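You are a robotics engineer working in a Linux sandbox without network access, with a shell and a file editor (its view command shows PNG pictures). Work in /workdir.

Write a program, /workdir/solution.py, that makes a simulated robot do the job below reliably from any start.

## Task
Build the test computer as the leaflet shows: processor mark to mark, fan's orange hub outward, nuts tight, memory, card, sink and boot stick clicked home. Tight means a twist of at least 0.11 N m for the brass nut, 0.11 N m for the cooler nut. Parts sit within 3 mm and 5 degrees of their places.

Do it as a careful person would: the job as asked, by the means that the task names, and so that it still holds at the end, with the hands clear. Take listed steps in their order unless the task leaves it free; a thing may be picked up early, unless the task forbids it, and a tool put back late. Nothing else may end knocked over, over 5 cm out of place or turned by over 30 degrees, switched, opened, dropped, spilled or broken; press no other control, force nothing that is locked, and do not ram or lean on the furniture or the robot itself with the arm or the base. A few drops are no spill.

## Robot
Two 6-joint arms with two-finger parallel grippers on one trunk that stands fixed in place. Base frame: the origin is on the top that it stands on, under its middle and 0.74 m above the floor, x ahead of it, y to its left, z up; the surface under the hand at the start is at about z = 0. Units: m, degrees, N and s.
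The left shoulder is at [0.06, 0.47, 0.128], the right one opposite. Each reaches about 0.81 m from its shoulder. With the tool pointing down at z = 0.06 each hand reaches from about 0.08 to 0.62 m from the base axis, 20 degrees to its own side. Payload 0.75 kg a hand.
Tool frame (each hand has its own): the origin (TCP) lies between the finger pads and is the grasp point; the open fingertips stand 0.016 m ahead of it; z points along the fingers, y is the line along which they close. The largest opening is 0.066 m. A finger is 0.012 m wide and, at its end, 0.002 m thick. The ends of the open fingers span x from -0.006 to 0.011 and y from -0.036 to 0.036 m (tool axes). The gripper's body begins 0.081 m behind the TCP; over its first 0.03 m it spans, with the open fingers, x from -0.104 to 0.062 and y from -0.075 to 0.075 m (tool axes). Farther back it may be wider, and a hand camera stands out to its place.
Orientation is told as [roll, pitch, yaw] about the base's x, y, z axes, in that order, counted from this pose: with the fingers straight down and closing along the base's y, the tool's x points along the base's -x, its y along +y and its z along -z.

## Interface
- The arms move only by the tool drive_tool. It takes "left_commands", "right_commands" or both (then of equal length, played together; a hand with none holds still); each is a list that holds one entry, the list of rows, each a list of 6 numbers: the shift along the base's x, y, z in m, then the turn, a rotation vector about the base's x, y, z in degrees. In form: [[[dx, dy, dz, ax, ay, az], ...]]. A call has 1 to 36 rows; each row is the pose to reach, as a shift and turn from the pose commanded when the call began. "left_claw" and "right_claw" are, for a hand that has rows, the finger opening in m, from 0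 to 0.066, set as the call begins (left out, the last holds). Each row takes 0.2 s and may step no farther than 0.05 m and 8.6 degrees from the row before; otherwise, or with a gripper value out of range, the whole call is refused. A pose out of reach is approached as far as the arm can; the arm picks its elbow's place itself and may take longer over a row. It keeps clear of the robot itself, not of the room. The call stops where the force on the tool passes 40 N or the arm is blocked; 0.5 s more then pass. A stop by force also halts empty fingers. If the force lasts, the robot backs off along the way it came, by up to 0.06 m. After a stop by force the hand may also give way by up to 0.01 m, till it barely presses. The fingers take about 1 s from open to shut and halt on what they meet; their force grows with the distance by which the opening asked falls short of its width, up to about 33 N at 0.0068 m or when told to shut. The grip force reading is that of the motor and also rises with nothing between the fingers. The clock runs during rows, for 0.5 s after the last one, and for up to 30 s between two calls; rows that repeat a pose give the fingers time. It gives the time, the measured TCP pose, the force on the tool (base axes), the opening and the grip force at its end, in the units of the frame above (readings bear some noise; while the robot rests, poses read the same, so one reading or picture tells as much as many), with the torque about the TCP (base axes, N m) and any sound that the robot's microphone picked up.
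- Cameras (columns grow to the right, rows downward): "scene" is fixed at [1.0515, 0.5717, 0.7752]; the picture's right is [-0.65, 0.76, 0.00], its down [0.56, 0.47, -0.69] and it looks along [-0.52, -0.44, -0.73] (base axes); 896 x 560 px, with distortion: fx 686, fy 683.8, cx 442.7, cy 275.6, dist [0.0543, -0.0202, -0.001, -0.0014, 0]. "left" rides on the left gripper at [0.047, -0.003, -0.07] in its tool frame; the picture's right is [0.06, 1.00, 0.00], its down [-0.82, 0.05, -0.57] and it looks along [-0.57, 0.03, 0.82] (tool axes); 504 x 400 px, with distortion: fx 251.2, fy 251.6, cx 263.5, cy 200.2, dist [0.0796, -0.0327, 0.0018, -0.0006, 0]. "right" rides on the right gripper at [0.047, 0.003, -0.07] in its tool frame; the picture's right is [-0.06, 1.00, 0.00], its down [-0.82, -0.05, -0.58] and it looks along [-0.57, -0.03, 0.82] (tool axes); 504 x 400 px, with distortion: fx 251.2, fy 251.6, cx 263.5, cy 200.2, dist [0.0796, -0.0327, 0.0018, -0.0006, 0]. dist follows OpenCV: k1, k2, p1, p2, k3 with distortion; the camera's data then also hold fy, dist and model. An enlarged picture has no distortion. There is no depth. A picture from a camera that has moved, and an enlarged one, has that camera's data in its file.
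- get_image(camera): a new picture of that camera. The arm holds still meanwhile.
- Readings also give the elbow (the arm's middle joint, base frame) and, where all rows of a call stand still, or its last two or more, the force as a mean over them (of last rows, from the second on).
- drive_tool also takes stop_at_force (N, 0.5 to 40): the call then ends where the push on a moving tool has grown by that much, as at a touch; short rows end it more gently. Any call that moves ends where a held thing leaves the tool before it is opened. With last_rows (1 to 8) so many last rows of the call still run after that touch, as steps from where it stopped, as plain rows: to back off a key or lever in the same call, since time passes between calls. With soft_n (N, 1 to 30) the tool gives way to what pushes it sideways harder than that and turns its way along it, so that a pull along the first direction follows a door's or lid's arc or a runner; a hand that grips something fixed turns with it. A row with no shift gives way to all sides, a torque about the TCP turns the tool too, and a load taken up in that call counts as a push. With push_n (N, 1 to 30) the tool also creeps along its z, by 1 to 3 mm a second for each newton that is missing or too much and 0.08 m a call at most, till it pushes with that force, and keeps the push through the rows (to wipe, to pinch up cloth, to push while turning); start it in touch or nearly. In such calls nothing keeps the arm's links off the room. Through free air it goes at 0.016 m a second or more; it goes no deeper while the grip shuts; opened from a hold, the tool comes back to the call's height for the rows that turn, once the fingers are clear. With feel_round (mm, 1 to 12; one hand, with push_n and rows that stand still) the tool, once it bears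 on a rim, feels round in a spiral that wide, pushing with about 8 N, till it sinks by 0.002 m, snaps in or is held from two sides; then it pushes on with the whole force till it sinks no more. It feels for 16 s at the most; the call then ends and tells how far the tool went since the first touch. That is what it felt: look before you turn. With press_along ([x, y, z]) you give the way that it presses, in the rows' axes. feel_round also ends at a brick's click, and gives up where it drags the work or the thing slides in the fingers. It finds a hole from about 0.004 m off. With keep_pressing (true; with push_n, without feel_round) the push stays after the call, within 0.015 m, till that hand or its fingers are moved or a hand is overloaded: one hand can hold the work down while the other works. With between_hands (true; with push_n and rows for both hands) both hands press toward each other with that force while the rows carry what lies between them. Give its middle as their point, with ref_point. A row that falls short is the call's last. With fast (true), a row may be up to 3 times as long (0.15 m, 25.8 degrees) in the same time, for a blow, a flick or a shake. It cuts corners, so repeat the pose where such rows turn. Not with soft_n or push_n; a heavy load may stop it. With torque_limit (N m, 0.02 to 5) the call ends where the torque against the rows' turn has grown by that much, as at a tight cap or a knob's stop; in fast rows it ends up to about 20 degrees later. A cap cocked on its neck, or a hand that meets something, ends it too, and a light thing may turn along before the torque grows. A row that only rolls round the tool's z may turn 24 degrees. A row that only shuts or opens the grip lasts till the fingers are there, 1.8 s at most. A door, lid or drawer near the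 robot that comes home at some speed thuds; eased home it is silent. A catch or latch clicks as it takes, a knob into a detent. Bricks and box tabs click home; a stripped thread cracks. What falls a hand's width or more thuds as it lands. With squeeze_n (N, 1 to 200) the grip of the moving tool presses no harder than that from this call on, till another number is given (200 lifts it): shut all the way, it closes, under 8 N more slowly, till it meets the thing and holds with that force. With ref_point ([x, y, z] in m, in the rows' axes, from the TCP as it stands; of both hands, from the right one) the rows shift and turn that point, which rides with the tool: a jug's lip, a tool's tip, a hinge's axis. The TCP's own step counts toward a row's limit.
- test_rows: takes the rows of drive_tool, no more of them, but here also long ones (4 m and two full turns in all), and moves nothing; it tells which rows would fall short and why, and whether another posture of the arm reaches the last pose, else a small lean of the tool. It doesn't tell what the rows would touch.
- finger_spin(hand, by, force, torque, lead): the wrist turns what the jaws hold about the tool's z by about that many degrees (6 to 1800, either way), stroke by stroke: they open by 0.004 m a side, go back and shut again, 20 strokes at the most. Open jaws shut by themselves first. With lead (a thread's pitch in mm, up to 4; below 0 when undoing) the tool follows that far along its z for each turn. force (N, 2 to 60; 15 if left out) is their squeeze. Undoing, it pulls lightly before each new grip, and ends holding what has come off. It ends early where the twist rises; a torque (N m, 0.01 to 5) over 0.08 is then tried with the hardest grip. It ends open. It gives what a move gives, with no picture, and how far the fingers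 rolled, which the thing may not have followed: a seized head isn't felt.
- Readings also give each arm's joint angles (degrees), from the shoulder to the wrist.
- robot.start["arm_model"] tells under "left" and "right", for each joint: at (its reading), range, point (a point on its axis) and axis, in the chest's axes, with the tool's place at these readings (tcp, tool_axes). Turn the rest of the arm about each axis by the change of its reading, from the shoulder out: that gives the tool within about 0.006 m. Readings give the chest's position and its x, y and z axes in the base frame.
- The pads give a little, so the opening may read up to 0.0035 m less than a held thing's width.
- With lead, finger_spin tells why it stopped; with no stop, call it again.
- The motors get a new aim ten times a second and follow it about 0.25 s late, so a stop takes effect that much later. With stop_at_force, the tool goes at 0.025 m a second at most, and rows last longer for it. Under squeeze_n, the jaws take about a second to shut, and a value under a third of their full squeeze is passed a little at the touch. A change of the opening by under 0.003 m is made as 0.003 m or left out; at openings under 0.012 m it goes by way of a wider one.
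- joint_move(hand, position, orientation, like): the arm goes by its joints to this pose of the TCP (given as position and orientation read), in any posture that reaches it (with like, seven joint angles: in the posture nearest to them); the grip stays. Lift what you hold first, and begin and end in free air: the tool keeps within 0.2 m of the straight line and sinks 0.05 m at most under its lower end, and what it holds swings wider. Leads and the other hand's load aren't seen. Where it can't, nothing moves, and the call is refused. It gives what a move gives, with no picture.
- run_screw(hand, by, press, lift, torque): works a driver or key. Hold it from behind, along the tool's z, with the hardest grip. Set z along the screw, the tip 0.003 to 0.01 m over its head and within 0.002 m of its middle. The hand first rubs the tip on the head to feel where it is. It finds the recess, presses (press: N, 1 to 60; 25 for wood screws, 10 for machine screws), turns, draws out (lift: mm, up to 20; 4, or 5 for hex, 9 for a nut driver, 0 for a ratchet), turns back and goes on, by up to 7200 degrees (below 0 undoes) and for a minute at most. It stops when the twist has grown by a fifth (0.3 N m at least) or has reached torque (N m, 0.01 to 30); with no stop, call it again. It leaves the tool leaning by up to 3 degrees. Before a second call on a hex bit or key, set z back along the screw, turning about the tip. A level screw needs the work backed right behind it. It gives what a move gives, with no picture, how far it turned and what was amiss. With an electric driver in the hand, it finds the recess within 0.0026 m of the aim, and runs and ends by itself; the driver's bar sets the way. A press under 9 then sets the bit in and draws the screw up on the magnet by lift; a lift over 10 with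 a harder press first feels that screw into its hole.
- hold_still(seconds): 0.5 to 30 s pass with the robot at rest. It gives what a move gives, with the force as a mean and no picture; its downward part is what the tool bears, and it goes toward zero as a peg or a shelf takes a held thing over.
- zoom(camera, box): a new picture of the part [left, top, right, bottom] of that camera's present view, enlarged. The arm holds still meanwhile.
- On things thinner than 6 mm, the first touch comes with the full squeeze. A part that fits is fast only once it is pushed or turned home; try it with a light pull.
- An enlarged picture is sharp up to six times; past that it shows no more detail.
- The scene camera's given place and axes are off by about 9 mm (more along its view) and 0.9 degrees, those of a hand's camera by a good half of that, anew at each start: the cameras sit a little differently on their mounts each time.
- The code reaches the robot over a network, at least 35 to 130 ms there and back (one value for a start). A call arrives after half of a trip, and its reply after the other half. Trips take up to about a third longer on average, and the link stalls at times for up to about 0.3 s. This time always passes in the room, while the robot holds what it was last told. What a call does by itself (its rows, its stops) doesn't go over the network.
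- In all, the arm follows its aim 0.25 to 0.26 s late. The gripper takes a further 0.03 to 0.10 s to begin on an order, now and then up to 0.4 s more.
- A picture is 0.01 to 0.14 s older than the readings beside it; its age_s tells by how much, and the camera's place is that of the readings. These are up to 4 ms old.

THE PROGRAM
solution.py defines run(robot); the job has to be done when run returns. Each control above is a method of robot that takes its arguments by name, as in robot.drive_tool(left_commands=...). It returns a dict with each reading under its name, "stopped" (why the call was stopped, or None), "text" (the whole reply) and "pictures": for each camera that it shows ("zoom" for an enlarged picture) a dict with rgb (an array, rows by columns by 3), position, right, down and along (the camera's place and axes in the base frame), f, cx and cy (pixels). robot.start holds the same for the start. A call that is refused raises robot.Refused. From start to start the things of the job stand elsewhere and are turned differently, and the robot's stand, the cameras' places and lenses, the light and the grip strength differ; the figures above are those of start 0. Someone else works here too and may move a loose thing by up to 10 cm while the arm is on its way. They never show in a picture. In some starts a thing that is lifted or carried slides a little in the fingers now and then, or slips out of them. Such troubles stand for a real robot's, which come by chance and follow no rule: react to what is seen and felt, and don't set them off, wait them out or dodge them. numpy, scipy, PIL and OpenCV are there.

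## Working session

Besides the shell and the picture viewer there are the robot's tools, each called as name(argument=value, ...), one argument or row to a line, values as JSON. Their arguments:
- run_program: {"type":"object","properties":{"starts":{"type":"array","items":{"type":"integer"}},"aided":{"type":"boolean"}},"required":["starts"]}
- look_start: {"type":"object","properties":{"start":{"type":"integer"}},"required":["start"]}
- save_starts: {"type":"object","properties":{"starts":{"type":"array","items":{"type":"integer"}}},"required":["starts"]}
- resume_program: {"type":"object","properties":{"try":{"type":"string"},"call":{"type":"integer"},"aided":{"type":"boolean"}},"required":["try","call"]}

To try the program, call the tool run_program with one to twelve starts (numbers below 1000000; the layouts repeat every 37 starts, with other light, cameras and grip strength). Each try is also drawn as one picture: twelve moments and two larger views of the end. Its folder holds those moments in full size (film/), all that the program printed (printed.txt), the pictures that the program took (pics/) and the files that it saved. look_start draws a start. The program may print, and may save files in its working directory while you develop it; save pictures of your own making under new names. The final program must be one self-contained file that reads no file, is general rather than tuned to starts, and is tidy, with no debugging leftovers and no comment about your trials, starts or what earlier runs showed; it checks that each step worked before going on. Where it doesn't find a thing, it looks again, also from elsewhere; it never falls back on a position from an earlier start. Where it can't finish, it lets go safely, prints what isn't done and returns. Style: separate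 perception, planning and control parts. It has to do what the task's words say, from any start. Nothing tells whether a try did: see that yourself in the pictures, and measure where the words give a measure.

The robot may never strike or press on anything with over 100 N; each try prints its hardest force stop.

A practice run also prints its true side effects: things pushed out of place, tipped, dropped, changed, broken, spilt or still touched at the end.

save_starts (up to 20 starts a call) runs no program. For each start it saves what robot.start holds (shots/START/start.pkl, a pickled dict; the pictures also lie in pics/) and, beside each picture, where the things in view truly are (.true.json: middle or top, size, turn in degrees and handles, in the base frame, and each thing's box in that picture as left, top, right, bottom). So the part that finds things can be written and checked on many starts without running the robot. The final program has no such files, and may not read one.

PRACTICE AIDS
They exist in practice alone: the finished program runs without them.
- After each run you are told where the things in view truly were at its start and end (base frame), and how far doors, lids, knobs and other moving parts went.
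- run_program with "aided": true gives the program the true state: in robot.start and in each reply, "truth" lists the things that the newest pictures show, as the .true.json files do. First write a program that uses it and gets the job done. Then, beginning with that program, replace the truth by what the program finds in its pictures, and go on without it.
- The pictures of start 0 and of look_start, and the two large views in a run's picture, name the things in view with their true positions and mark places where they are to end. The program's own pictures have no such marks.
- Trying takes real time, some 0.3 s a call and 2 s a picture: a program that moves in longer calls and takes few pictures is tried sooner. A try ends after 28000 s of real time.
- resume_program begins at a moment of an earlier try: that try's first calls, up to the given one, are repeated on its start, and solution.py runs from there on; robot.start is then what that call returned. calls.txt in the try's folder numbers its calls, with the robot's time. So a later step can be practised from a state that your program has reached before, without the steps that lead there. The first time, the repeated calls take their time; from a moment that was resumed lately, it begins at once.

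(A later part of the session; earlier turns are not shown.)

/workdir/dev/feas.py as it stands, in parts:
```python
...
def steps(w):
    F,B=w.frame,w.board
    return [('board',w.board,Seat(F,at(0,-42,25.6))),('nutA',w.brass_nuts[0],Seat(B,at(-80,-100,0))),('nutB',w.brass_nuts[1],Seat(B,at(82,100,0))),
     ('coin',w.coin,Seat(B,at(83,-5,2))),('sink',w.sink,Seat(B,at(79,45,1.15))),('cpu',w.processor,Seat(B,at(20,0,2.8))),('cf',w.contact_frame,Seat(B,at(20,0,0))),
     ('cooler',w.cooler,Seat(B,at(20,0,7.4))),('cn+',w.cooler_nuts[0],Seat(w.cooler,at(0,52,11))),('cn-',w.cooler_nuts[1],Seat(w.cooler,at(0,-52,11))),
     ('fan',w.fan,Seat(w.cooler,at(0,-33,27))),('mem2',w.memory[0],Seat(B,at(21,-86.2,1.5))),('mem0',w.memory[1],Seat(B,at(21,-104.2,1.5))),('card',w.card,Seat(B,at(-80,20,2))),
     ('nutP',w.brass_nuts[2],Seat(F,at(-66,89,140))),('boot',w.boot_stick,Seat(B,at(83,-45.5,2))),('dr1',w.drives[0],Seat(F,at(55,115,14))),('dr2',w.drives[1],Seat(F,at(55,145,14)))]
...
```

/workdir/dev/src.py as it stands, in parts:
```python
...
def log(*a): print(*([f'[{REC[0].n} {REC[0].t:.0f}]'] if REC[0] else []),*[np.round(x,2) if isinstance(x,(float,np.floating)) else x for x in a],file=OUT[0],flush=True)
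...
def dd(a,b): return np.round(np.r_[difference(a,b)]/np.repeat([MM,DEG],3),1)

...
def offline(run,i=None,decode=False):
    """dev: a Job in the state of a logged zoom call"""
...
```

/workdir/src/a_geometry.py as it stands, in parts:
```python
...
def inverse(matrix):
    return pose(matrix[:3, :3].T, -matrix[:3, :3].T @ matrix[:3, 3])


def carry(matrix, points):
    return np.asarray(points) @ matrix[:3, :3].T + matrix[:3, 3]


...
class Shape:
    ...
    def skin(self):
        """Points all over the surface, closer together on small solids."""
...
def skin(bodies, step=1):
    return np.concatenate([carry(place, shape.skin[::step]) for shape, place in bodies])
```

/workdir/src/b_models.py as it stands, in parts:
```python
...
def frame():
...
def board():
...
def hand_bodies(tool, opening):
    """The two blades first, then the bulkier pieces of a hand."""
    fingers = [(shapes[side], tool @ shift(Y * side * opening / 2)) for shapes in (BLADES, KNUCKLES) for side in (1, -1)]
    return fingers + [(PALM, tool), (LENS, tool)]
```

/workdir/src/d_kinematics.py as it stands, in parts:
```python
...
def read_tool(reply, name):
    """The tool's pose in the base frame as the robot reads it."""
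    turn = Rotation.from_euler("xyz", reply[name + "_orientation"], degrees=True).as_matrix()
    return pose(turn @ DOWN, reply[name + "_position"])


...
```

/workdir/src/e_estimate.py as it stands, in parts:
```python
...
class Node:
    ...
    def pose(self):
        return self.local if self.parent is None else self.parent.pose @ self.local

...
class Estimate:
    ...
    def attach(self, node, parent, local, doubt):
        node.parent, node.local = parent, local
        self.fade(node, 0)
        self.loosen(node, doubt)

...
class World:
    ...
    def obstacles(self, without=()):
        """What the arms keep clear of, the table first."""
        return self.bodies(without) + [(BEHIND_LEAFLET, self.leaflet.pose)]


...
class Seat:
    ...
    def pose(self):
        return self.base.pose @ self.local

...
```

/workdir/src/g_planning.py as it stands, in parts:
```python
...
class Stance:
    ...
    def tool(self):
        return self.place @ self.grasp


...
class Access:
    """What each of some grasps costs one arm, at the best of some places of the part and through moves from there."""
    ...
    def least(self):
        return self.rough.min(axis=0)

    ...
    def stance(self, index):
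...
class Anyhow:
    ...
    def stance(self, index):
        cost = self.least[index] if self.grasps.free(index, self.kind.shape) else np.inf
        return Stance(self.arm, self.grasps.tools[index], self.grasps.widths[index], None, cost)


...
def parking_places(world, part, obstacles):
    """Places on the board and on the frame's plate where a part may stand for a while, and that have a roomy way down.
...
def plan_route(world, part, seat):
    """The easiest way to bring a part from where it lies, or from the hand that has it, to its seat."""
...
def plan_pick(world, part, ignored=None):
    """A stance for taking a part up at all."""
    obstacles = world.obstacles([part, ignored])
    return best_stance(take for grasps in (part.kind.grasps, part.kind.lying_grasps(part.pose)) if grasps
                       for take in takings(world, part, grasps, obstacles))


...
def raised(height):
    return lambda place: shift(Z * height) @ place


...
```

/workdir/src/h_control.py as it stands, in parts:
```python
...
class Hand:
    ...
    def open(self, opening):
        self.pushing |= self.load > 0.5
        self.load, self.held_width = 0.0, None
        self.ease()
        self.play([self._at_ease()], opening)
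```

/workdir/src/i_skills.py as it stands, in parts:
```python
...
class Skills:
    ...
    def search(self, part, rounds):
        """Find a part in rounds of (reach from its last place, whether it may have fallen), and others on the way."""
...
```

```bash
cd /workdir; cat src/b_models.py | sed -n 1,222p
```

```text
# ======================================================================================
# Models of the kit and of the hand (millimetres; x ahead, y left, z up as they stand in the trays)
# ======================================================================================

BLUE, DARK_BLUE, TEAL, GREEN = (50, 125, 190), (65, 100, 160), (40, 150, 150), (60, 125, 85)
WHITE, PALE, STEEL, ALLOY = (225, 225, 225), (205, 205, 203), (185, 185, 185), (170, 172, 177)
GREY, SLATE, BLACK, HOLE = (150, 150, 152), (105, 105, 108), (50, 50, 52), (14, 14, 14)
RED, YELLOW, BRASS, COPPER = (190, 45, 55), (220, 200, 75), (190, 155, 65), (180, 110, 55)
CREAM, BROWN, ORANGE, MAT = (210, 203, 182), (80, 50, 42), (200, 108, 55), (145, 178, 158)
GUNMETAL = (85, 85, 88)
SHINY = (BRASS, COPPER, STEEL)


def patch(points, z, colour, exact=True):
    """A flat mark on a level surface."""
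    return Solid(np.array([[x, y, level] for x, y in points for level in (z - 0.05, z + 0.03)], float), colour, exact)


def spot(x, y, radius, z, colour, stretch=1.0):
    angles = np.arange(16) * np.pi / 8
    return patch(np.c_[x + stretch * radius * np.cos(angles), y + radius * np.sin(angles)], z, colour)


def stud(x, y, foot, top):
    rings = [rod((x, y), radius, span, STEEL, sides=12).corners
             for radius, span in ((1.9, (foot, top - 1.7)), (1.0, (top - 1, top - 0.3)))]
    return Solid(np.concatenate(rings), STEEL)


def pocket(centre, half, span, wall, chamfer, colour, floor=HOLE):
    """An open box whose mouth is chamfered."""
    (x, y), (half_x, half_y), (foot, top) = centre, half, span
    profile = [(0, foot), (0, top), (wall - chamfer, top), (wall, top - 1.3 * chamfer), (wall, foot)]
    solids = [box(about(x, half_x - wall / 2), about(y, half_y - wall / 2), (foot, foot + 0.3), floor, False)]
    for side in (1, -1):
        for corners in ([[x + side * (half_x - d), y + end * half_y, z] for d, z in profile for end in (1, -1)],
                        [[x + end * half_x, y + side * (half_y - d), z] for d, z in profile for end in (1, -1)]):
            solids.append(Solid(np.array(corners), colour))
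    return solids


def brackets(centre, half, legs, wall, top, colour):
    """Four corner pieces round a rectangle."""
    (x, y), (half_x, half_y) = centre, half
    return [box((x + a * half_x, x + a * (half_x - along_x)), (y + b * half_y, y + b * (half_y - along_y)),
                (0, top), colour)
            for a in (1, -1) for b in (1, -1) for along_x, along_y in ((wall, legs[1]), (legs[0], wall))]


TRAY_X, TRAY_Y, TRAY_FLOOR, TRAY_RIM = (-147.6, 175.3), (195.1, 445.1), 4.0, 11.0
BOARD_STUDS = ((-80, -142), (82, 58))
POST = (-66, 89)
STANDOFFS = ((-80, -22), (-80, 58), (20, -137), (20, -42), (82, -142))
BAYS = ((55, 115), (55, 145))
COOLER_STUDS = ((20, 52), (20, -52))
MEMORY_SLOTS = tuple((21, -104.2 + 9 * index) for index in range(4))


def trays():
    solids = [box((-420, 225), (-590, 590), (-20, 0), MAT, False)]
    for side in (1, -1):
        ys = sorted(side * np.array(TRAY_Y))
        solids += [box(TRAY_X, ys, (0, TRAY_FLOOR), GREY)] + walls(TRAY_X, ys, (TRAY_FLOOR, TRAY_RIM), 2.8, GREY)
    holders = [((-90, 235), (44, 16), 14, 3), ((-90, 375), (20.8, 20.8), 9.5, 2.5), ((90, 348), (4.6, 8.5), 14, 2),
               ((10, 300), (38.5, 8.3), 25, 2.8), ((10, 340), (38.5, 8.3), 25, 2.8), ((147, 412), (3.6, 12.1), 11.3, 1.8),
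               ((45, 380), (70, 6.7), 18, 2.8), ((45, 418), (70, 6.7), 18, 2.8)]
    for centre, half, top, wall in holders:
        solids += pocket(centre, half, (TRAY_FLOOR, top), wall, 0.9, SLATE, SLATE)
    solids += [box(about(7 + x, 2.2), about(240, 28.2), (TRAY_FLOOR, 12), SLATE) for x in (-11.3, 11.3)]
    solids += [box(about(83, 11), about(235, 11), (TRAY_FLOOR, 12), SLATE, False),
               box((-117, -109), about(-340, 48), (TRAY_FLOOR, 12), SLATE, False),
               box((-100, -84.5), about(-335, 75), (TRAY_FLOOR, 16), SLATE, False)]
    solids += [box((-8, 142), about(y, 6), (TRAY_FLOOR, 17.8), SLATE, False) for y in (-390, -235)]
    return Shape(solids)


def leaflet():
    face = [[x + back, y, z] for x, z in ((-150, 0), (-270, 285)) for y in (-213, 213) for back in (0, -3)]
    return Shape([Solid(np.array(face, float), WHITE, False), box((-335, -150), (-213, 213), (0, 4), WHITE, False)])


def frame():
    solids = [bevelled((-105, 105), (-165, 165), (4, 12), ALLOY, 1.5),
              box(about(POST[0], 5.8), about(POST[1], 5.8), (12, 138), ALLOY), stud(*POST, 138, 147)]
    solids += [rod(centre, 4.5, (12, 24), BRASS, sides=6) for centre in BOARD_STUDS + STANDOFFS]
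    solids += [stud(*centre, 24, 33) for centre in BOARD_STUDS]
    for centre in BAYS:
        solids += pocket(centre, (39, 8.9), (12, 47), 3.5, 1.7, (68, 66, 65), (68, 66, 65))
    return Shape(solids)


def board():
    solids = [box((-95.4, 95.8), (-114.8, 114.8), (-1.6, 0), DARK_BLUE), box((-92, 94), (-90, 90), (-0.1, 0.01), BLUE),
              spot(-80, -100, 2.4, 0, HOLE), spot(82, 100, 2.4, 0, HOLE),
              patch([(43.8, -40.2), (60.2, -40.2), (60.2, -23.9)], 0, YELLOW),
              box((-58, -48), (-64.2, -30.2), (0, 8.3), WHITE), box((-34.5, 45), (90, 113.6), (0, 31), (160, 160, 160)),
              box(about(20, 19), about(0, 19), (0, 2.7), (80, 80, 82)), box(about(20, 16), about(0, 16), (0, 2.75), BRASS),
              box(about(79, 10), about(45, 15), (0, 1.15), (90, 90, 92))]
    solids += [spot(x, y, 2.85, 0.02, BLACK, 1.4) for x, y in ((-81.3, -82.9), (-81.3, 82.9), (84.2, 82.9))]
    solids += [box(about(-28, 4), about(11 * index, 4), (0, 4.4), (70, 70, 72)) for index in range(-3, 4)]
    solids += [rod((12 + 11 * index, 82), 3.2, (0, 7.8), STEEL, sides=12) for index in range(-3, 4)]
    solids += brackets((20, 0), (22.25, 22.25), (11.3, 11.3), 3, 4.7, BLACK)
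    solids += brackets((79, 45), (14.4, 20.4), (6.5, 12.5), 2.2, 5, WHITE)
    solids += pocket((-80, 20), (3.85, 47.7), (0, 9.3), 2.9, 1.2, WHITE)
    solids += pocket((83, -45.5), (4.3, 8.3), (0, 11.3), 1.8, 0.9, (150, 155, 170), (30, 40, 120))
    solids += pocket((83, -5), (4.1, 12.5), (0, 10.1), 2.2, 0.9, BLACK)
    for centre in COOLER_STUDS:
        solids += [rod(centre, 4.45, (0, 15), BLACK), stud(*centre, 15, 25.3)]
    for index, centre in enumerate(MEMORY_SLOTS):
        solids += pocket(centre, (69.5, 3.6), (0, 7.2), 2.65, 1.1, BLACK if index % 2 else WHITE)
        solids += [box(about(centre[0] + end, 1.8), about(centre[1], 2.9), (0, 11), WHITE) for end in (-71.2, 71.2)]
    return Shape(solids)


def nut(colour):
    return Shape([rod((0, 0), 7.87, (2.9, 12.9), colour, sides=24), rod((0, 0), 4.5, (0, 2.9), colour, exact=False),
                  spot(0, 0, 2.1, 12.9, tuple(0.35 * np.array(colour)))])


def coin():
    return Shape([rod((0, 10), 10, (-1.6, 1.6), STEEL, axis=0, sides=32)])


def sink():
    fins = [box((-12, 12), about(y, 0.68), (2, 17), BRASS) for y in np.linspace(-17.35, 17.35, 10)]
    return Shape(fins + [box((-12, 12), (-18, 18), (0, 2), BRASS)])


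def processor():
    return Shape([box(about(0, 18.8), about(0, 18.8), (0, 1.25), GREEN),
                  box(about(0, 16.45), about(0, 16.45), (1.25, 4.65), PALE),
                  patch([(15.9, -15.9), (3, -15.9), (15.9, -3)], 4.65, YELLOW)])


def contact_frame():
    return Shape(walls(about(0, 28), about(0, 28), (0, 6.5), 5.45, RED))


def cooler():
    solids = [box((-40, 40), (-20, 20), (30, 105.5), (120, 120, 120)), box((-40, 40), (-20, 20), (105.5, 106.1), PALE),
              box(about(0, 17.8), about(0, 17.8), (0, 8), COPPER), box((-20, 20), (-14, 14), (8, 30), COPPER, False),
              box((-9.1, 9.1), (-61, 61), (8, 11), PALE)]
    for side in (1, -1):
        solids += [rod((22.1 * side, y), 3, (106.1, 107.4), COPPER, sides=12) for y in (9, -9)]
        solids += [spot(0, 52 * side, 2.7, 11, BLACK),
                   box((41 * side, 43.5 * side), (-48.5, -20), (24, 72), BLACK),
                   box((33 * side, 43.5 * side), (-48.5, -46), (24, 72), BLACK),
                   box((32 * side, 43.5 * side), (-48.5, -20), (24, 27), BLACK)]
    return Shape(solids)


def fan():
    solids = [box((-40, 40), (8.4 * side, 12.5 * side), (0, 80), CREAM) for side in (1, -1)]
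    return Shape(solids + [rod((40, 0), 40, (-8.4, 8.4), CREAM, 1, 24, False),
                           rod((40, 0), 37, (-12.53, 12.53), BROWN, 1, 32),
                           rod((40, 0), 10, (-12.56, 0), ORANGE, 1, 12, False),
                           rod((40, 0), 13, (0, 12.56), CREAM, 1, 12, False)])


def memory():
    return Shape([bevelled((-63.1, 63.1), (-3.3, 3.3), (9, 40), RED, 0.95), box((-66.5, 66.5), (-0.8, 0.8), (0, 31), BLACK),
                  box((44, 60.2), (-3.5, 3.5), (9, 40.2), WHITE)])


def card():
    solids = [box((0.9, 30), (-80, 90.2), (12.2, 105.1), WHITE), box((-0.8, 0.8), (-80.2, 91.5), (8, 105.3), BLACK),
              box((-0.8, 0.8), (-44.5, 44.5), (0, 8), BRASS, False), box((-2, 29), (96.2, 97.2), (4.9, 112), GREY),
              box((3.1, 24.7), (97.2, 122), (110.4, 112), STEEL), spot(14, 111, 2.9, 112, SLATE)]
    for y in (-37.1, 46.9):
        solids += [rod((y, 58.9), 38.3, (29.9, 30.02), BLACK, 0, 32), rod((y, 58.9), 10, (29.9, 30.05), TEAL, 0, 12, False)]
    return Shape(solids)


def boot_stick():
    return Shape([bevelled((-4.55, 4.55), (-9, 9), (11.5, 45.4), YELLOW, 1.5),
                  box((-2.25, 2.25), (-6, 6), (0, 11.5), STEEL, False)])


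def drive():
    labels = [box((-28, 28), about(4.85 * side, 0.03), (38.7, 89), PALE) for side in (1, -1)]
    return Shape([bevelled((-35.1, 35.1), (-4.85, 4.85), (0, 100), TEAL, 0.6)] + labels)


def blade(side):
    """The slim end of a finger in the tool's axes, with the hand shut."""
    corners = [[-1.3, 0, 15.3], [8.4, 0, 15.3], [-1.3, 1.9, 15.3], [8.4, 1.9, 15.3],
               [-14.3, 3.5, -20], [15.4, 3.5, -20], [-14.3, 17.4, -20], [15.4, 17.4, -20]]
    return Shape([Solid(np.array(corners) * [1, side, 1], BLACK, False)])


def knuckle(side):
    sections = ((-20, (-14.3, 16), (3.5, 17.4)), (-41, (-22, 24), (5.5, 27)), (-54, (-27, 27), (7, 28)),
                (-81, (-22, 22), (7, 30)))
    solids = [box(xs, side * np.array(ys), (z,), None).corners for z, xs, ys in sections]
    return Shape([Solid(np.concatenate(part), BLACK, False) for part in (solids[:2], solids[1:])])


FINGER_EDGES = np.array([[[8.44, 1.83, 15.2], [18.35, 24.06, -35]], [[-27.06, 7.03, -55], [-1.32, -0.11, 15.2]],
                         [[-1.32, -0.11, 15.2], [8.44, -0.11, 15.2]]]) * MM
BLADES = {side: blade(side) for side in (1, -1)}
KNUCKLES = {side: knuckle(side) for side in (1, -1)}
PALM = Shape([box((-26, 26), (-75, 75), (-107, -76), BLACK, False), box((-30, 29), (-26, 26), (-205, -81), BLACK, False),
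              box((-106, -58), (-22, 22), (-130, -88), BLACK, False), box((-60, -25), (-12, 12), (-135, -95), BLACK, False)])
LENS = Shape([box((37, 62), (-13, 13), (-92, -68), BLACK, False)])
LINKS = (Shape([box((-25, 25), (-45, 45), (-30, 310), BLACK, False), box((-25, 85), (-45, 45), (270, 325), BLACK, False)]),
         Shape([box((-22, 22), (-32, 32), (-25, 320), BLACK, False)]))
PLINTH = Shape([rod((0, 0), 112, (-128, -108), BLACK, exact=False), rod((0, 0), 65, (-108, 20), BLACK, exact=False)])
BEHIND_LEAFLET = Shape([Solid(np.array([(x, y, z) for x, z in ((-151, 0), (-271, 285), (-420, 285), (-420, 0))
                                        for y in (-213, 213)], float), WHITE, False)])
PAD = np.array([3.3, 0, 11.3]) * MM
TIP = np.array([[-1.3, 0, 15.3], [8.4, 0, 15.3]]) * MM
NARROWEST, WIDEST = 0.0122, 0.066


def opened(width, margin):
    return float(np.clip(width + 2 * margin, NARROWEST, WIDEST))


def hand_bodies(tool, opening):
    """The two blades first, then the bulkier pieces of a hand."""
    fingers = [(shapes[side], tool @ shift(Y * side * opening / 2)) for shapes in (BLADES, KNUCKLES) for side in (1, -1)]
    return fingers + [(PALM, tool), (LENS, tool)]
```

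```bash
cd /workdir; cat > /tmp/a.py <<'E'
from src import *
import time
L,J,w=offline('026_start999',86)
w.estimate.attach(w.board,w.frame,J.steps[0].seat.local,SEATED)
print('stand',dd(at(),w.stand.pose),'frame',dd(at(),w.frame.pose),[dd(at(),n.pose)[:3] for n in w.brass_nuts])
nut=w.brass_nuts[0]; ob=w.obstacles([nut]); kind=nut.kind
P=parking_places(w,nut,ob); print(len(P))
for arm in w.arms.values():
    A=Access(arm,kind,kind.grasps,P,[raised(0)],ob,TAKING)
    print(arm.name,[(tuple(np.round(carry(inverse(w.frame.pose),p[:3,3])[:2]/MM).astype(int)),round(float(r),1)) for p,r in zip(P,A.rough.min(axis=1))])
t=time.time()
E
./py /tmp/a.py 2>&1 | sed 's/np.int64//g' | cut -c1-2500; grep -h " grip " runs/02[036]_*/log.txt | sed 's/.*grip //' | awk '{n=NF; k=$1" "$2; if(n<5)k=$1; d=$(n-2)-$(n-1); key=k" w"$(n-1); c[key]++; if(!(key in lo)||d<lo[key])lo[key]=d; if(!(key in hi)||d>hi[key])hi[key]=d} END{for(k in c)print k,c[k],lo[k],hi[k]}' | sort
```

```text
stand [-499.   -41.1   -1.2   -0.     0.1   -0. ] frame [-32.2 -16.5  -0.   -0.1  -0.    2.6] [array([-57.9, 287.4,   4. ]), array([146.5, 257.5,   3.9]), array([146.6, 220.3,   3.5])]
19
left [(((-25), (125)), 1.1), (((-70), (135)), 0.8), (((-20), (105)), 1.2), (((-54), (-17)), 1.9), (((-54), (-47)), 2.3), (((-54), (13)), 1.7), (((-54), (38)), 1.4), (((60), (-30)), 3.4), (((-15), (18)), 1.9), (((5), (60)), 1.8), (((-12), (60)), 1.6), (((22), (60)), 1.9), (((-45), (-22)), 2.0), (((-45), (8)), 1.8), (((-45), (26)), 1.6), (((-10), (-77)), 3.3), (((-10), (8)), 2.0), (((-10), (26)), 1.8), (((55), (-77)), 4.7)]
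right [(((-25), (125)), 6.0), (((-70), (135)), 5.0), (((-20), (105)), 5.2), (((-54), (-17)), 2.0), (((-54), (-47)), 1.7), (((-54), (13)), 2.4), (((-54), (38)), 2.7), (((60), (-30)), 3.3), (((-15), (18)), 2.9), (((5), (60)), 4.4), (((-12), (60)), 4.0), (((22), (60)), 4.7), (((-45), (-22)), 2.0), (((-45), (8)), 2.4), (((-45), (26)), 2.7), (((-10), (-77)), 1.8), (((-10), (8)), 2.8), (((-10), (26)), 3.2), (((55), (-77)), 2.5)]
boot stick w9.1 64 -1.4 -1.1
brass nut w15.7 149 -1.3 2.6
chipset sink w24.0 48 -1.3 -1
chipset sink w36.0 3 -1.2 -1.2
coin cell w3.2 62 -1.3 -1
contact frame w5.45 27 -1.45 -1.15
contact frame w56.0 45 -1.4 -1
cooler nut w15.7 112 -1.3 -0.7
fan w25.0 70 -1.1 -0.7
main board w44.5 39 -0.5 -0.2
memory stick w6.6 149 -1.3 -1
processor w35.0 64 -2.4 1.5
slim drive w9.7 62 -1.3 -1.1
slim drive w9.76 1 -1.36 -1.36
tower cooler w40.0 71 -0.6 0.3
video card w30.8 35 -0.6 -0.3
```

```bash
cd /workdir; cat src/b_parts.py; awk '/===== 12/{f=1} /===== 13/{f=0} f' runs/026_start1003/log.txt | grep -v '#' | sed -e 's/np.True_/T/g; s/np.False_/F/g; s/  */ /g' | cut -c1-150 | awk '/REVIEW/{f=1} f' | head -42
```

```text
# ======================================================================================
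# The kinds of part: how each may be gripped, how it may lie, and what it takes to seat it
# ======================================================================================


@dataclass
class Pinch:
    """Two opposite faces: their normal, distance, and the spots between them for the pads, best first (mm)."""
    axis: np.ndarray
    width: float
    spots: list
    sweep: float = 60

    def tools(self, inward):
        """Tool poses with their costs, leaning about the line between the pads by up to the sweep from a direction."""
        angles = [angle for angle in np.arange(-180, 180, 7.5) if abs(angle) <= self.sweep]
        for (*spot, cost), angle, side in product(self.spots, angles, (1, -1)):
            along, across = rot(self.axis * angle * DEG) @ inward, side * self.axis
            axes = np.c_[np.cross(across, along), across, along]
            yield pose(axes, np.array(spot) * MM - axes @ PAD), cost


@dataclass
class Grasps:
    """Tool poses in a part's frame, with the width gripped and a cost for each."""
    tools: np.ndarray
    widths: np.ndarray
    costs: np.ndarray
    checked: dict = field(default_factory=dict)

    @staticmethod
    def listed(entries):
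        """Grasps from a list of (tool, width, cost), without repeats."""
        found = {fingerprint(entry[0]): entry for entry in reversed(entries)}
        return Grasps(*map(np.array, zip(*found.values()))) if found else None

    def free(self, index, shape):
        """Whether the open hand keeps clear of the part itself."""
        if index not in self.checked:
            hand = hand_bodies(self.tools[index], opened(self.widths[index], 2.5 * MM))
            self.checked[index] = gap(skin(hand), [(shape, at())], MM) >= 0.15 * MM
        return self.checked[index]


@dataclass(eq=False)
class Kind:
    """Heights are in millimetres above the seat: of its mouth, of the part before it is fastened, and of letting go.
    Pinches serve while it is upright, holds when it has fallen. Of the turns that leave its outline as it is,
    alike ones give other ways to sit in the seat, twins differ in colour, and the same ones can't be told apart."""
    shape: Shape
    pinches: list
    holds: list
    mouth: float
    snug: float = 0.0
    let_go: float = 0.0
    alike: list = field(default_factory=lambda: [at()])
    twins: list = field(default_factory=lambda: [at()])
    same: list = field(default_factory=lambda: [at()])
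    clicks: bool = False
    screws: bool = False
    stands: bool = False
    focus: tuple = (0, 0, 0)
    crown: tuple = (0, 0)
    aside: tuple = (0, 0, 0)
    weight: float = 0.1
    play: float = 0.0

    @cached_property
    def middle(self):
        return (self.shape.low + self.shape.high) / 2

    @cached_property
    def size(self):
        return np.linalg.norm(self.shape.high - self.shape.low) / 2

    @cached_property
    def attitudes(self):
        """The ways in which it stands or lies steadily on a level top, as far as their outlines differ."""
        found = {}
        for tip, yaw in product((0 * X, 90 * X, -90 * X, 90 * Y, -90 * Y, 180 * X), range(0, 360, 15)):
            turned = at(yaw=yaw) @ pose(rot(tip * DEG))
            looks = (pose((turned @ a @ b @ c)[:3, :3]) for a, b, c in product(self.alike, self.twins, self.same))
            extent = np.abs(pose(rot(tip * DEG))[:3, :3]) @ (self.shape.high - self.shape.low)
            if extent[:2].min() > 0.24 * extent[2]:
                found.setdefault(min(map(fingerprint, looks)), turned[:3, :3])
        return sorted(found.values(), key=lambda axes: -round(axes[2, 2]))

    @cached_property
    def grasps(self):
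        found = []
        for pinch in self.pinches:
            inward = -Z if abs(pinch.axis[2]) < 0.5 else X
            for tool, cost in pinch.tools(inward):
                found += [(turn @ tool, pinch.width * MM, cost) for turn in self.alike]
        return Grasps.listed(found)

    def righted(self, place):
        """The most upright of the poses that can't be told from a given one."""
        return max((place @ turn for turn in self.same), key=lambda each: 10 * each[2, 2] + np.trace(each))

    def lying_grasps(self, place):
        """Grasps from above on a part that lies any way: deep enough to reach its faces, yet clear of what it lies on."""
        found = []
        for hold, turn in product(self.holds, self.alike):
            down = -(place @ turn)[2, :3]
            if abs(hold.axis @ down) > 0.8:
                continue
            floor = (self.shape.skin @ down).max()
            for tool, cost in hold.tools(unit(down - hold.axis * (hold.axis @ down))):
                lowest = (carry(tool, TIP) @ down).max() + abs(hold.axis @ down) * hold.width * MM / 2
                for lift in max(lowest - floor + 0.8 * MM, 0) + np.array([0, 2.5 * MM]):
                    if lift * (tool[:3, 2] @ down) < 4.9 * MM and lift * abs(tool[:3, 0] @ down) < 3 * MM:
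                        found.append((turn @ shift(-lift * down) @ tool, hold.width * MM, cost + 4 + lift / MM))
        return Grasps.listed(found)


def fingerprint(matrix):
    return np.round(matrix[:3] * [99.7, 99.7, 99.7, 1997]).astype(int).tobytes()


def turns(count, axis=Z, centre=(0, 0, 0)):
    return [turn_about(axis * 2 * np.pi * index / count, np.array(centre) * MM) for index in range(count)]


def grid(xs, ys, zs, middle=(0, 0), cost=0.0):
    """Spots for the pads: the worse the farther from the middle, and each level a little worse than the one before."""
    return [(x, y, z, cost + np.hypot(x - middle[0], y - middle[1]) / 15 + 0.4 * rank)
            for x, y, (rank, z) in product(xs, ys, enumerate(zs))]


def nut_kind(colour):
    return Kind(nut(colour), [Pinch(Y, 15.7, grid([0], [0], (8, 9.5, 12)))],
                [Pinch(Y, 15.7, grid([0], [0], [7.9])), Pinch(Z, 12.9, grid([0], [0], [6.45]))],
                mouth=7.2, snug=4.2, alike=turns(24), stands=True, screws=True)


BOARD = Kind(board(), [Pinch(Y, 44.5, grid([3.4], [0], (4.8, 5.6, 6.4), (3.4, 0)), 45),
                       Pinch(X, 44.5, grid([20], [16.6], (4.8, 5.6, 6.4), (20, 0)), 45)], [], mouth=9, weight=3)
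BRASS_NUT, COOLER_NUT = nut_kind(BRASS), nut_kind(GUNMETAL)
NUT_FLIP = turn_about(X * np.pi, 7.9 * MM * Z)
COIN = Kind(coin(), [Pinch(X, 3.2, grid([0], [0], (15, 17, 19)), 0)], [Pinch(Y, 20, grid([0], [0], [10]))],
            mouth=8.4, alike=turns(24, X, (0, 0, 10)), play=4.5)
SINK = Kind(sink(), [Pinch(X, 24, grid([0], (0, -9, 9), (9, 12))), Pinch(Y, 36, grid([0], [0], (9, 12)))],
            [Pinch(axis, width, grid([0], [0], [8.5])) for axis, width in ((X, 24), (Y, 36), (Z, 17))],
            mouth=3.5, snug=1.1, alike=turns(2), clicks=True, stands=True)
PROCESSOR = Kind(processor(), [Pinch(axis, 35, grid([0], [0], (5.6, 6.3, 7, 7.6)), 40) for axis in (X, Y)],
                 [Pinch(axis, 35, grid([0], [0], [2.3])) for axis in (X, Y)], mouth=2, twins=turns(4), stands=True)
CONTACT_FRAME = Kind(
    contact_frame(),
    [Pinch(Y, 56, grid((0, -18, 18), [0], (5, 5.8, 6.6))), Pinch(X, 56, grid([0], (0, -18, 18), (5, 5.8, 6.6))),
     Pinch(Y, 5.45, grid([0], (25.3, -25.3), (5, 5.8, 6.6))), Pinch(X, 5.45, grid((25.3, -25.3), [0], (5, 5.8, 6.6)))],
    [Pinch(Y, 5.45, grid((0, -15, 15), (25.3, -25.3), [3.25])), Pinch(X, 5.45, grid((25.3, -25.3), (0, -15, 15), [3.25])),
     Pinch(Z, 6.5, grid((25.3, -25.3), (25.3, 0, -25.3), [3.25]) + grid([0], (25.3, -25.3), [3.25]))],
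    mouth=4.7, same=[a @ b for a, b in product(turns(4), turns(2, X, (0, 0, 3.25)))], stands=True)
COOLER = Kind(cooler(), [Pinch(Y, 40, grid((0, -22, 22), [0], (92, 99)), 100)],
              [Pinch(Y, 40, grid((-28, 28), [0], (80, 95))), Pinch(X, 18.2, grid([0], (-50, 50), [9.5])),
               Pinch(X, 35.6, grid([0], (-12, 12), [4]))], mouth=10, weight=3, stands=True)
FAN = Kind(fan(), [Pinch(Y, 25, grid([0], [0], [77]) + grid((-30, 30), [0], [74]), 100)],
           [Pinch(Y, 25, grid((-35, 0, 35), [0], (75, 5)) + grid((-35, 35), [0], [40]))],
           mouth=45, let_go=10, twins=turns(2), same=turns(4, Y, (0, 0, 40)), weight=1, aside=(0, -6, 0), stands=True)
MEMORY = Kind(memory(), [Pinch(Y, 6.6, grid((0, -15, 15, -30, 30, -50, 52), [0], (29, 34)), 100)],
              [Pinch(Y, 6.6, grid((0, -25, 25, -52, 52), [0], (30, 17))), Pinch(Z, 40, grid((0, -20, 20, -40, 40), [0], [20]))],
              mouth=4.5, snug=0.7, twins=turns(2), clicks=True, weight=0.3)
CARD_TAB = Pinch(Z, 1.6, grid([14], [111], [111.2]))
CARD = Kind(card(), [Pinch(X, 30.8, grid([14.6], (0, -20, 20, -45, 45), [92], (14.6, 0))
                           + grid([14.6], (0, -20, 20), (76, 62), (14.6, 0), 2), 100)],
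            [Pinch(X, 30.8, grid([14.6], (0, -35, 35, -70, 80), (95, 22), (14.6, 0)) + grid([14.6], (-70, 80), [58], (14.6, 0)))],
            mouth=8.2, snug=1.6, clicks=True, focus=(7, 55, 55), crown=(4, 0), weight=3)
BOOT_STICK = Kind(boot_stick(), [Pinch(X, 9.1, grid([0], (0, -5, 5), (36, 41, 31, 26, 21)), 90),
                                 Pinch(Y, 18, grid([0], [0], (36, 41, 22)), 90)],
                  [Pinch(axis, width, grid([0], [0], (28, 38, 18))) for axis, width in ((X, 9.1), (Y, 18))],
                  mouth=7.6, snug=4, same=turns(2), clicks=True)
DRIVE = Kind(drive(), [Pinch(Y, 9.7, grid((0, -20, 20), [0], [88]) + grid((-24, 24), [0], (50, 16), cost=1), 100)],
             [Pinch(Y, 9.7, grid((-28, 0, 28), [0], (92, 8)) + grid((-28, 28), [0], [50]))],
             mouth=31, same=turns(2), weight=0.6)
[1034 1600] REVIEW memory stick [T, T] True 0.7 0.79 [-0.2 -0. 0.6 -0.6 0.1 0.1]
[1042 1612] push 8 [-0.3 0. -0.1 0. 0.1 0.2] [-5.52 -4.39 9.29]
[1043 1613] push 12 [-0.3 0.4 -0.2 -0.1 0.2 -0.1] [-4.43 -2.29 12.59]
[1044 1614] push 16 [-0.2 0.7 -0.4 -0.1 0.2 -0.2] [-4.14 -2.79 14.89]
[1045 1614] push 20 [-0.4 1.9 -0.6 0.1 0.4 -0.1] [-1.84 -0.19 18.4 ]
[1046 1615] push 24 [-0.8 2.5 -0.7 0.3 0.5 0.1] [ 2.56 3.2 18.5 ]
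[1047 1616] push 28 [-0.8 2. -0.8 0.1 0.5 0.1] [ 3.15 2.9 21.61]
[1048 1617] push 32 [-0.7 1.8 -1.4 0.2 0.7 0.1] [-4.06 -3.09 23.89]
[1049 1618] push 36 [-0.9 3.6 -1.7 -0.2 0.5 0.1] [-5.07 -3.79 27.39]
[1050 1618] push 40 [-0.8 3.6 -1.7 0.1 0.6 0.2] [ 4.93 4.51 33.01]
[1051 1619] push 44 [-0.8 3.5 -1.8 0.3 0.8 0.3] [ 4.92 5.61 36.91]
[1052 1620] push 48 [-0.9 3.6 -1.8 -0.1 0.4 0.2] [ 0.72 1.71 36.6 ]
[1053 1621] STOPPED stopped (right hand): the force on the tool passed its limit at 41 N (the readings are from after the stop); the commanded pose is
[1053 1621] TEXT stops so far: 1, the hardest at 41 N | stopped (right hand): the force on the tool passed its limit at 41 N (the readings are from af
[1053 1621] push 52 [-1.5 4. -1.5 -0.1 0.4 0.4] [-0.9 -0.9 -0.1]
[1054 1622] TEXT stops so far: 1, the hardest at 41 N
[1054 1622] push 56 [-1.1 3.9 -1.9 0.2 0.6 0.1] [ 3.02 4.51 37.91]
[1055 1622] STOPPED stopped (right hand): the force on the tool passed its limit at 40 N (the readings are from after the stop); the commanded pose is
[1055 1622] TEXT stops so far: 2, the hardest at 41 N | stopped (right hand): the force on the tool passed its limit at 40 N (the readings are from af
[1056 1623] TEXT stops so far: 2, the hardest at 41 N
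[1058 1623] REVIEW memory stick [T, T] True 0.7 -0.24 [ 0.3 2.4 -0.9 -4.4 -0.4 0. ]
memory stick: the memory stick isn't home
[1058 1623] TROUBLE Trouble("the memory stick isn't home") 
[1059 1626] TEXT stops so far: 2, the hardest at 41 N
[1061 1631] TEXT stops so far: 2, the hardest at 41 N
[1062 1631] TEXT stops so far: 2, the hardest at 41 N
[1063 1631] guess memory stick [ -29. -119. 42.] 0.74 38 0.53 0.53
[1063 1631] guess memory stick [ -17. -137. 44.] 0.75 63 -0.58 -0.58
[1063 1631] guess memory stick [ -46. -177. -3.] 0.77 29 0.15 0.15
[1063 1631] guess memory stick [ -35. -124. 65.] 0.95 27 0.37 0.37
[1063 1631] guess memory stick [ 11. -146. 32.] 0.61 77 0.35 0.35
[1063 1631] guess memory stick [ 20. -136. 80.] 0.63 249 -2.13 -2.13
[1063 1631] guess memory stick [ -24. -110. 84.] 0.48 64 -0.47 -0.47
[1063 1631] guess memory stick [ -8. -131. 28.] 0.66 117 0.8 0.8
[1063 1631] guess memory stick [ -11. -133. 28.] 0.68 117 1.05 1.05
[1066 1644] TEXT stops so far: 2, the hardest at 41 N
[1068 1650] TEXT stops so far: 2, the hardest at 41 N
[1069 1650] locate memory stick 5 0.75 1.02 3 [ -11.8 -131.2 28.7 -9.3 0.3 0.4]
[1070 1650] twins memory stick scene [ 216.38 -216.38] 240
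memory stick: no room for the hand
[1070 1650] TROUBLE Trouble('no room for the hand') 
[1072 1704] TEXT stops so far: 2, the hardest at 41 N
```

```bash
cd /workdir; cat > /tmp/b.py <<'E'
import glob,re
for f in sorted(glob.glob('runs/02[036]_*/log.txt')):
    step=None; cur=[]; out=[]
    for l in open(f):
        m=re.search(r'===== (\d+)',l)
        if m: step=int(m.group(1))
        m=re.search(r'push (\d+) \[\s*(\S+)\s+(\S+)\s+(\S+)',l)
        if m and step in(11,12):
            if m.group(1)=='8' and cur: out.append(cur); cur=[]
            cur.append((step,int(m.group(1)),float(m.group(3))))
    if cur: out.append(cur)
    print(f[5:-8],' | '.join(f"{c[-1][0]}:{c[-1][1]}N y{max((x[2] for x in c),key=abs):.1f}" for c in out))
E
python3 /tmp/b.py; cat > /tmp/a.py <<'E'
from src import *
import time
L,J,w=offline('026_start999',86)
w.estimate.attach(w.board,w.frame,J.steps[0].seat.local,SEATED)
seat=J.steps[1].seat
nut=w.brass_nuts[0]; ob=w.obstacles([nut]); kind=nut.kind
print(dd(at(),seat.pose))
arm=w.arms['right']
A=Access(arm,kind,kind.grasps,[seat.pose@t for t in kind.alike],[raised(0),raised(.0172)],ob,LEAVING)
print('leave',np.sort(A.least)[:5],A.stance(A.least.argmin()).cost)
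print('shoulder',arm.shoulder.pose[:3,3])
for n in w.brass_nuts:
    t=time.time()
    try: r=plan_route(w,n,seat); print([(s.arm.name,round(s.cost,1)) for s in r.stances],r.in_air,time.time()-t)
    except Trouble as e: print(e,time.time()-t)
E
timeout 100 ./py /tmp/a.py 2>&1 | tail; awk '/===== 1 /{f=1} f' runs/026_start999/log.txt | grep -v -E '#|guess' | sed -e 's/  */ /g' | cut -c1-150 | head -12
```

```text
020_start20 11:20N y-0.6 | 12:24N y0.9
020_start21 11:36N y1.4 | 12:32N y0.8
020_start22 11:24N y0.9 | 12:32N y-0.7
020_start23 11:32N y0.7 | 12:24N y1.1
020_start24 11:28N y0.5 | 12:36N y1.2
020_start25 11:24N y0.4 | 12:28N y2.0
020_start26 11:20N y-0.4 | 12:24N y0.9
020_start27 11:20N y0.1 | 12:36N y-1.5
020_start28 11:16N y0.5 | 12:24N y2.0
020_start29 11:24N y-1.2 | 12:48N y0.2 | 12:48N y0.4
020_start30 11:28N y0.9 | 12:16N y0.7
020_start31 11:28N y-0.8 | 12:36N y0.7
023_start32 11:36N y-1.7 | 12:20N y-0.9
023_start33 11:16N y-0.4 | 12:24N y1.6
023_start34 11:20N y0.5 | 12:20N y0.8
023_start35 11:32N y-0.7 | 12:24N y2.0
023_start75 11:24N y0.7 | 12:24N y0.7
023_start77 11:20N y0.8 | 12:28N y0.6
023_start79 11:24N y0.9 | 12:24N y0.8
023_start82 11:32N y-1.5 | 12:32N y-0.6
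023_start83 11:28N y0.5 | 12:24N y0.9
023_start86 11:24N y1.2 | 12:28N y-0.8
023_start91 11:20N y0.8 | 12:20N y0.4
023_start93 11:16N y0.7 | 12:20N y0.4
026_start1001 11:36N y1.0 | 12:36N y1.0
026_start1003 11:36N y-0.5 | 12:56N y4.0
026_start1005 11:32N y0.7 | 12:36N y-2.0
026_start1006 11:16N y0.8 | 12:32N y-0.7
026_start1009 11:24N y0.5 | 12:20N y1.9
026_start1010 11:32N y1.2 | 12:36N y0.5
026_start1012 11:16N y1.4 | 12:40N y1.1
026_start1014 11:32N y1.2 | 12:24N y-1.0
026_start1015 11:28N y0.4 | 12:28N y0.9
026_start1017 11:28N y0.6 | 12:16N y0.9
026_start1035 11:12N y0.2 | 12:28N y1.2
026_start999 11:36N y-1.3 | 12:28N y-0.9
[87 114] ===== 1 brass nut on the board
[94 158] at grasp 0.5 False [ 0.13 -0.24 0.15] [ 1.39 -1. -4.2 ]
[95 159] grip brass nut 14.6 15.7 33.1
[97 160] taken [ 0.29 0.4 -4.7 ] 14.6 [-0.3 0. -0.1 0. -0.2 0.3]
[99 168] sight [0 1] [ 1.6 0. 35.9 -0. 0.3 -0.3]
[102 170] lower -0.5 1.5 [0. 0.] 0.0 [-0.3 -0.4 0.5 -0. 0.2 -0.2] [-1.39 -1.19 9.7 ]
brass nut on the board: no way to bring the brass nut to its place
[105 173] TROUBLE NoRoute('no way to bring the brass nut to its place') 
[113 183] crept 0.62
[115 186] crept 0.61
[115 186] locate brass nut 13 0.74 1.9 3 [-174.2 500. 16.4 -177.7 0.6 2.7]
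[115 186] ROUTE brass nut [('l', 2, 2), ('l', 2, 89), ('r', 2, 89), ('r', 1, 0)] True
```

```bash
cd /workdir; cat > /tmp/a.py <<'E'
from src import *
import time
L,J,w=offline('026_start999',90)
seat=J.steps[1].seat
print([dd(at(),n.pose) for n in w.brass_nuts], w.board.parent.name,flush=True)
nut=w.brass_nuts[0]; ob=w.obstacles([nut]); kind=nut.kind
arm=w.arms['right']
A=Access(arm,kind,kind.grasps,[seat.pose@t for t in kind.alike],[raised(0),raised(.0172)],ob,LEAVING)
print('leave',np.sort(A.least)[:5],[A.stance(i).cost for i in np.argsort(A.least)[:3]],flush=True)
P=parking_places(w,nut,ob); print('parking',len(P),flush=True)
print(J.skills.hands[arm].held_width)
for n in w.brass_nuts:
    t=time.time()
    try: s=plan_pick(w,n); print('pick',s.arm.name,s.cost,np.degrees(np.arccos(-s.tool[2,2])),time.time()-t,flush=True)
    except Trouble as e: print(e,time.time()-t,flush=True)
E
timeout 40 ./py /tmp/a.py > /tmp/a.out 2>&1 &
cat > /tmp/c.py <<'E'
from src import *
L,J,w=offline('026_start1001',660)
for i in (662,663,664,665,667):
    n,k,r=L[i]; print(i,n,r.get('left_position'),r.get('left_orientation'),r.get('left_joint angles'),r['text'][-200:].split('\n')[-1] if 'reach' in r['text'] else '')
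arm=w.arms['left']
for i in range(660,800):
    n,k,r=L[i]
    if 'body' in r['text'] or (n=='drive_tool' and r.get('left_claw')==0):
        T=read_tool(r,'left'); B=hand_bodies(inverse(arm.nominal)@T,r['left_opening'])
        print(i,'gap plinth',[round(gap(skin([b]),[(PLINTH,at())],.2)/MM) for b in B],np.round(r['left_joint angles']),np.round(r['left_position'],3))
E
timeout 40 ./py /tmp/c.py 2>&1 | cut -c1-220 | head -30; grep -n PLINTH src/*.py; wait; cat /tmp/a.out
```

```text
662 drive_tool [0.2192, 0.3757, 0.1212] [40.2, 17.2, 155.4] [-13.6, -26.3, 0.0, 147.7, 41.2, 79.0, 119.7] 
663 drive_tool [0.4495, 0.4048, 0.419] [16.8, -13.3, -61.2] [9.8, 4.9, 0.0, 47.5, -0.5, 106.3, -49.8] 
664 drive_tool [0.2614, 0.3794, 0.1072] [-2.0, 44.3, 155.9] [29.2, -51.2, 0.0, 163.2, -13.6, 24.5, -164.0] chest axes: [[1.0, 0.0, 0.0], [0.0, 1.0, 0.0], [0.0, 0.0, 1.0]]
665 joint_move [0.2614, 0.3784, 0.1075] [-2.3, 44.4, 155.4] [29.9, -51.2, 0.0, 163.2, -14.6, 24.5, -162.8] 
667 drive_tool [0.2597, 0.3777, 0.1091] [-2.5, 44.7, 155.6] [31.6, -51.9, 0.0, 163.2, -17.8, 25.5, -158.7] chest axes: [[1.0, 0.0, 0.0], [0.0, 1.0, 0.0], [0.0, 0.0, 1.0]]
664 gap plinth [90, 91, 88, 85, -10, 117] [  29.  -51.    0.  163.  -14.   24. -164.] [0.26 0.38 0.11]
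667 gap plinth [91, 92, 87, 84, -11, 116] [  32.  -52.    0.  163.  -18.   26. -159.] [0.26 0.38 0.11]
672 gap plinth [80, 71, 81, 42, 11, 91] [101. -39.   0. 161. -53.  61. -73.] [0.17 0.31 0.1 ]
676 gap plinth [79, 70, 80, 40, 9, 89] [102. -40.   0. 162. -52.  62. -73.] [0.17 0.31 0.1 ]
680 gap plinth [80, 70, 81, 41, 10, 89] [102. -40.   0. 162. -53.  62. -73.] [0.17 0.31 0.1 ]
700 gap plinth [90, 91, 88, 84, -11, 116] [  32.  -51.    0.  163.  -18.   25. -158.] [0.26 0.38 0.11]
705 gap plinth [80, 71, 81, 41, 10, 90] [102. -39.   0. 161. -53.  62. -73.] [0.17 0.31 0.1 ]
709 gap plinth [80, 71, 81, 41, 9, 89] [102. -40.   0. 162. -53.  62. -73.] [0.17 0.31 0.1 ]
713 gap plinth [79, 70, 80, 40, 9, 89] [102. -40.   0. 162. -52.  62. -74.] [0.17 0.31 0.1 ]
732 gap plinth [17, 52, 7, 68, 23, 72] [ 11. -30.   0. 149.  19.  81.  88.] [0.15 0.39 0.09]
735 gap plinth [127, 128, 115, 114, 33, 123] [  25.  -48.    0.  169. -145.   12.  -35.] [0.31 0.38 0.15]
739 gap plinth [128, 129, 116, 115, 32, 124] [  25.  -48.    0.  169. -147.   13.  -34.] [0.31 0.38 0.15]
757 gap plinth [16, 52, 6, 67, 23, 70] [ 11. -30.   0. 149.  18.  81.  88.] [0.15 0.39 0.09]
760 gap plinth [127, 128, 115, 114, 33, 124] [  25.  -48.    0.  169. -148.   13.  -33.] [0.31 0.38 0.15]
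764 gap plinth [127, 128, 115, 114, 31, 124] [  25.  -48.    0.  169. -148.   13.  -33.] [0.31 0.38 0.15]
785 gap plinth [78, 69, 79, 38, 7, 87] [104. -39.   0. 162. -53.  63. -71.] [0.17 0.31 0.1 ]
786 gap plinth [78, 69, 79, 38, 7, 87] [104. -39.   0. 162. -53.  63. -71.] [0.17 0.31 0.1 ]
787 gap plinth [78, 69, 79, 38, 7, 87] [104. -39.   0. 162. -53.  63. -71.] [0.17 0.31 0.1 ]
788 gap plinth [78, 69, 79, 38, 7, 87] [104. -39.   0. 162. -53.  63. -71.] [0.17 0.31 0.1 ]
789 gap plinth [78, 69, 79, 38, 7, 87] [104. -39.   0. 162. -53.  63. -71.] [0.17 0.31 0.1 ]
790 gap plinth [78, 69, 79, 38, 7, 87] [104. -39.   0. 162. -53.  63. -71.] [0.17 0.31 0.1 ]
791 gap plinth [78, 69, 79, 38, 7, 87] [104. -39.   0. 162. -53.  63. -71.] [0.17 0.31 0.1 ]
793 gap plinth [78, 69, 79, 38, 7, 87] [104. -39.   0. 162. -53.  63. -71.] [0.17 0.31 0.1 ]
794 gap plinth [78, 69, 79, 38, 7, 87] [104. -39.   0. 162. -53.  63. -71.] [0.17 0.31 0.1 ]
795 gap plinth [78, 69, 79, 38, 7, 87] [104. -39.   0. 162. -53.  63. -71.] [0.17 0.31 0.1 ]
src/b_models.py:207:PLINTH = Shape([rod((0, 0), 112, (-128, -108), BLACK, exact=False), rod((0, 0), 65, (-108, 20), BLACK, exact=False)])
src/f_eyes.py:50:        bodies = self.world.bodies(things) + [(PLINTH, arm.shoulder.pose) for arm in self.world.arms.values()]
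[array([-57.9, 287.4,   4. ,  -0. ,  -0.1,   0.5]), array([146.5, 257.5,   3.9,   0.1,   0.1,   0.6]), array([146.6, 220.3,   3.5,   0.1,   0.1,  -0.1])] frame
leave [1.02 1.02 1.02 1.02 1.02] [np.float64(1.3769552949117623), np.float64(1.3769552949117623), np.float64(1.3769552949117623)]
parking 19
None
pick left 1.2164089851902382 7.542152009080263 0.5802891254425049
pick left 2.5818769583744063 22.445915314328328 0.15505218505859375
pick left 2.848087356530416 29.937277123244876 0.1564338207244873
```

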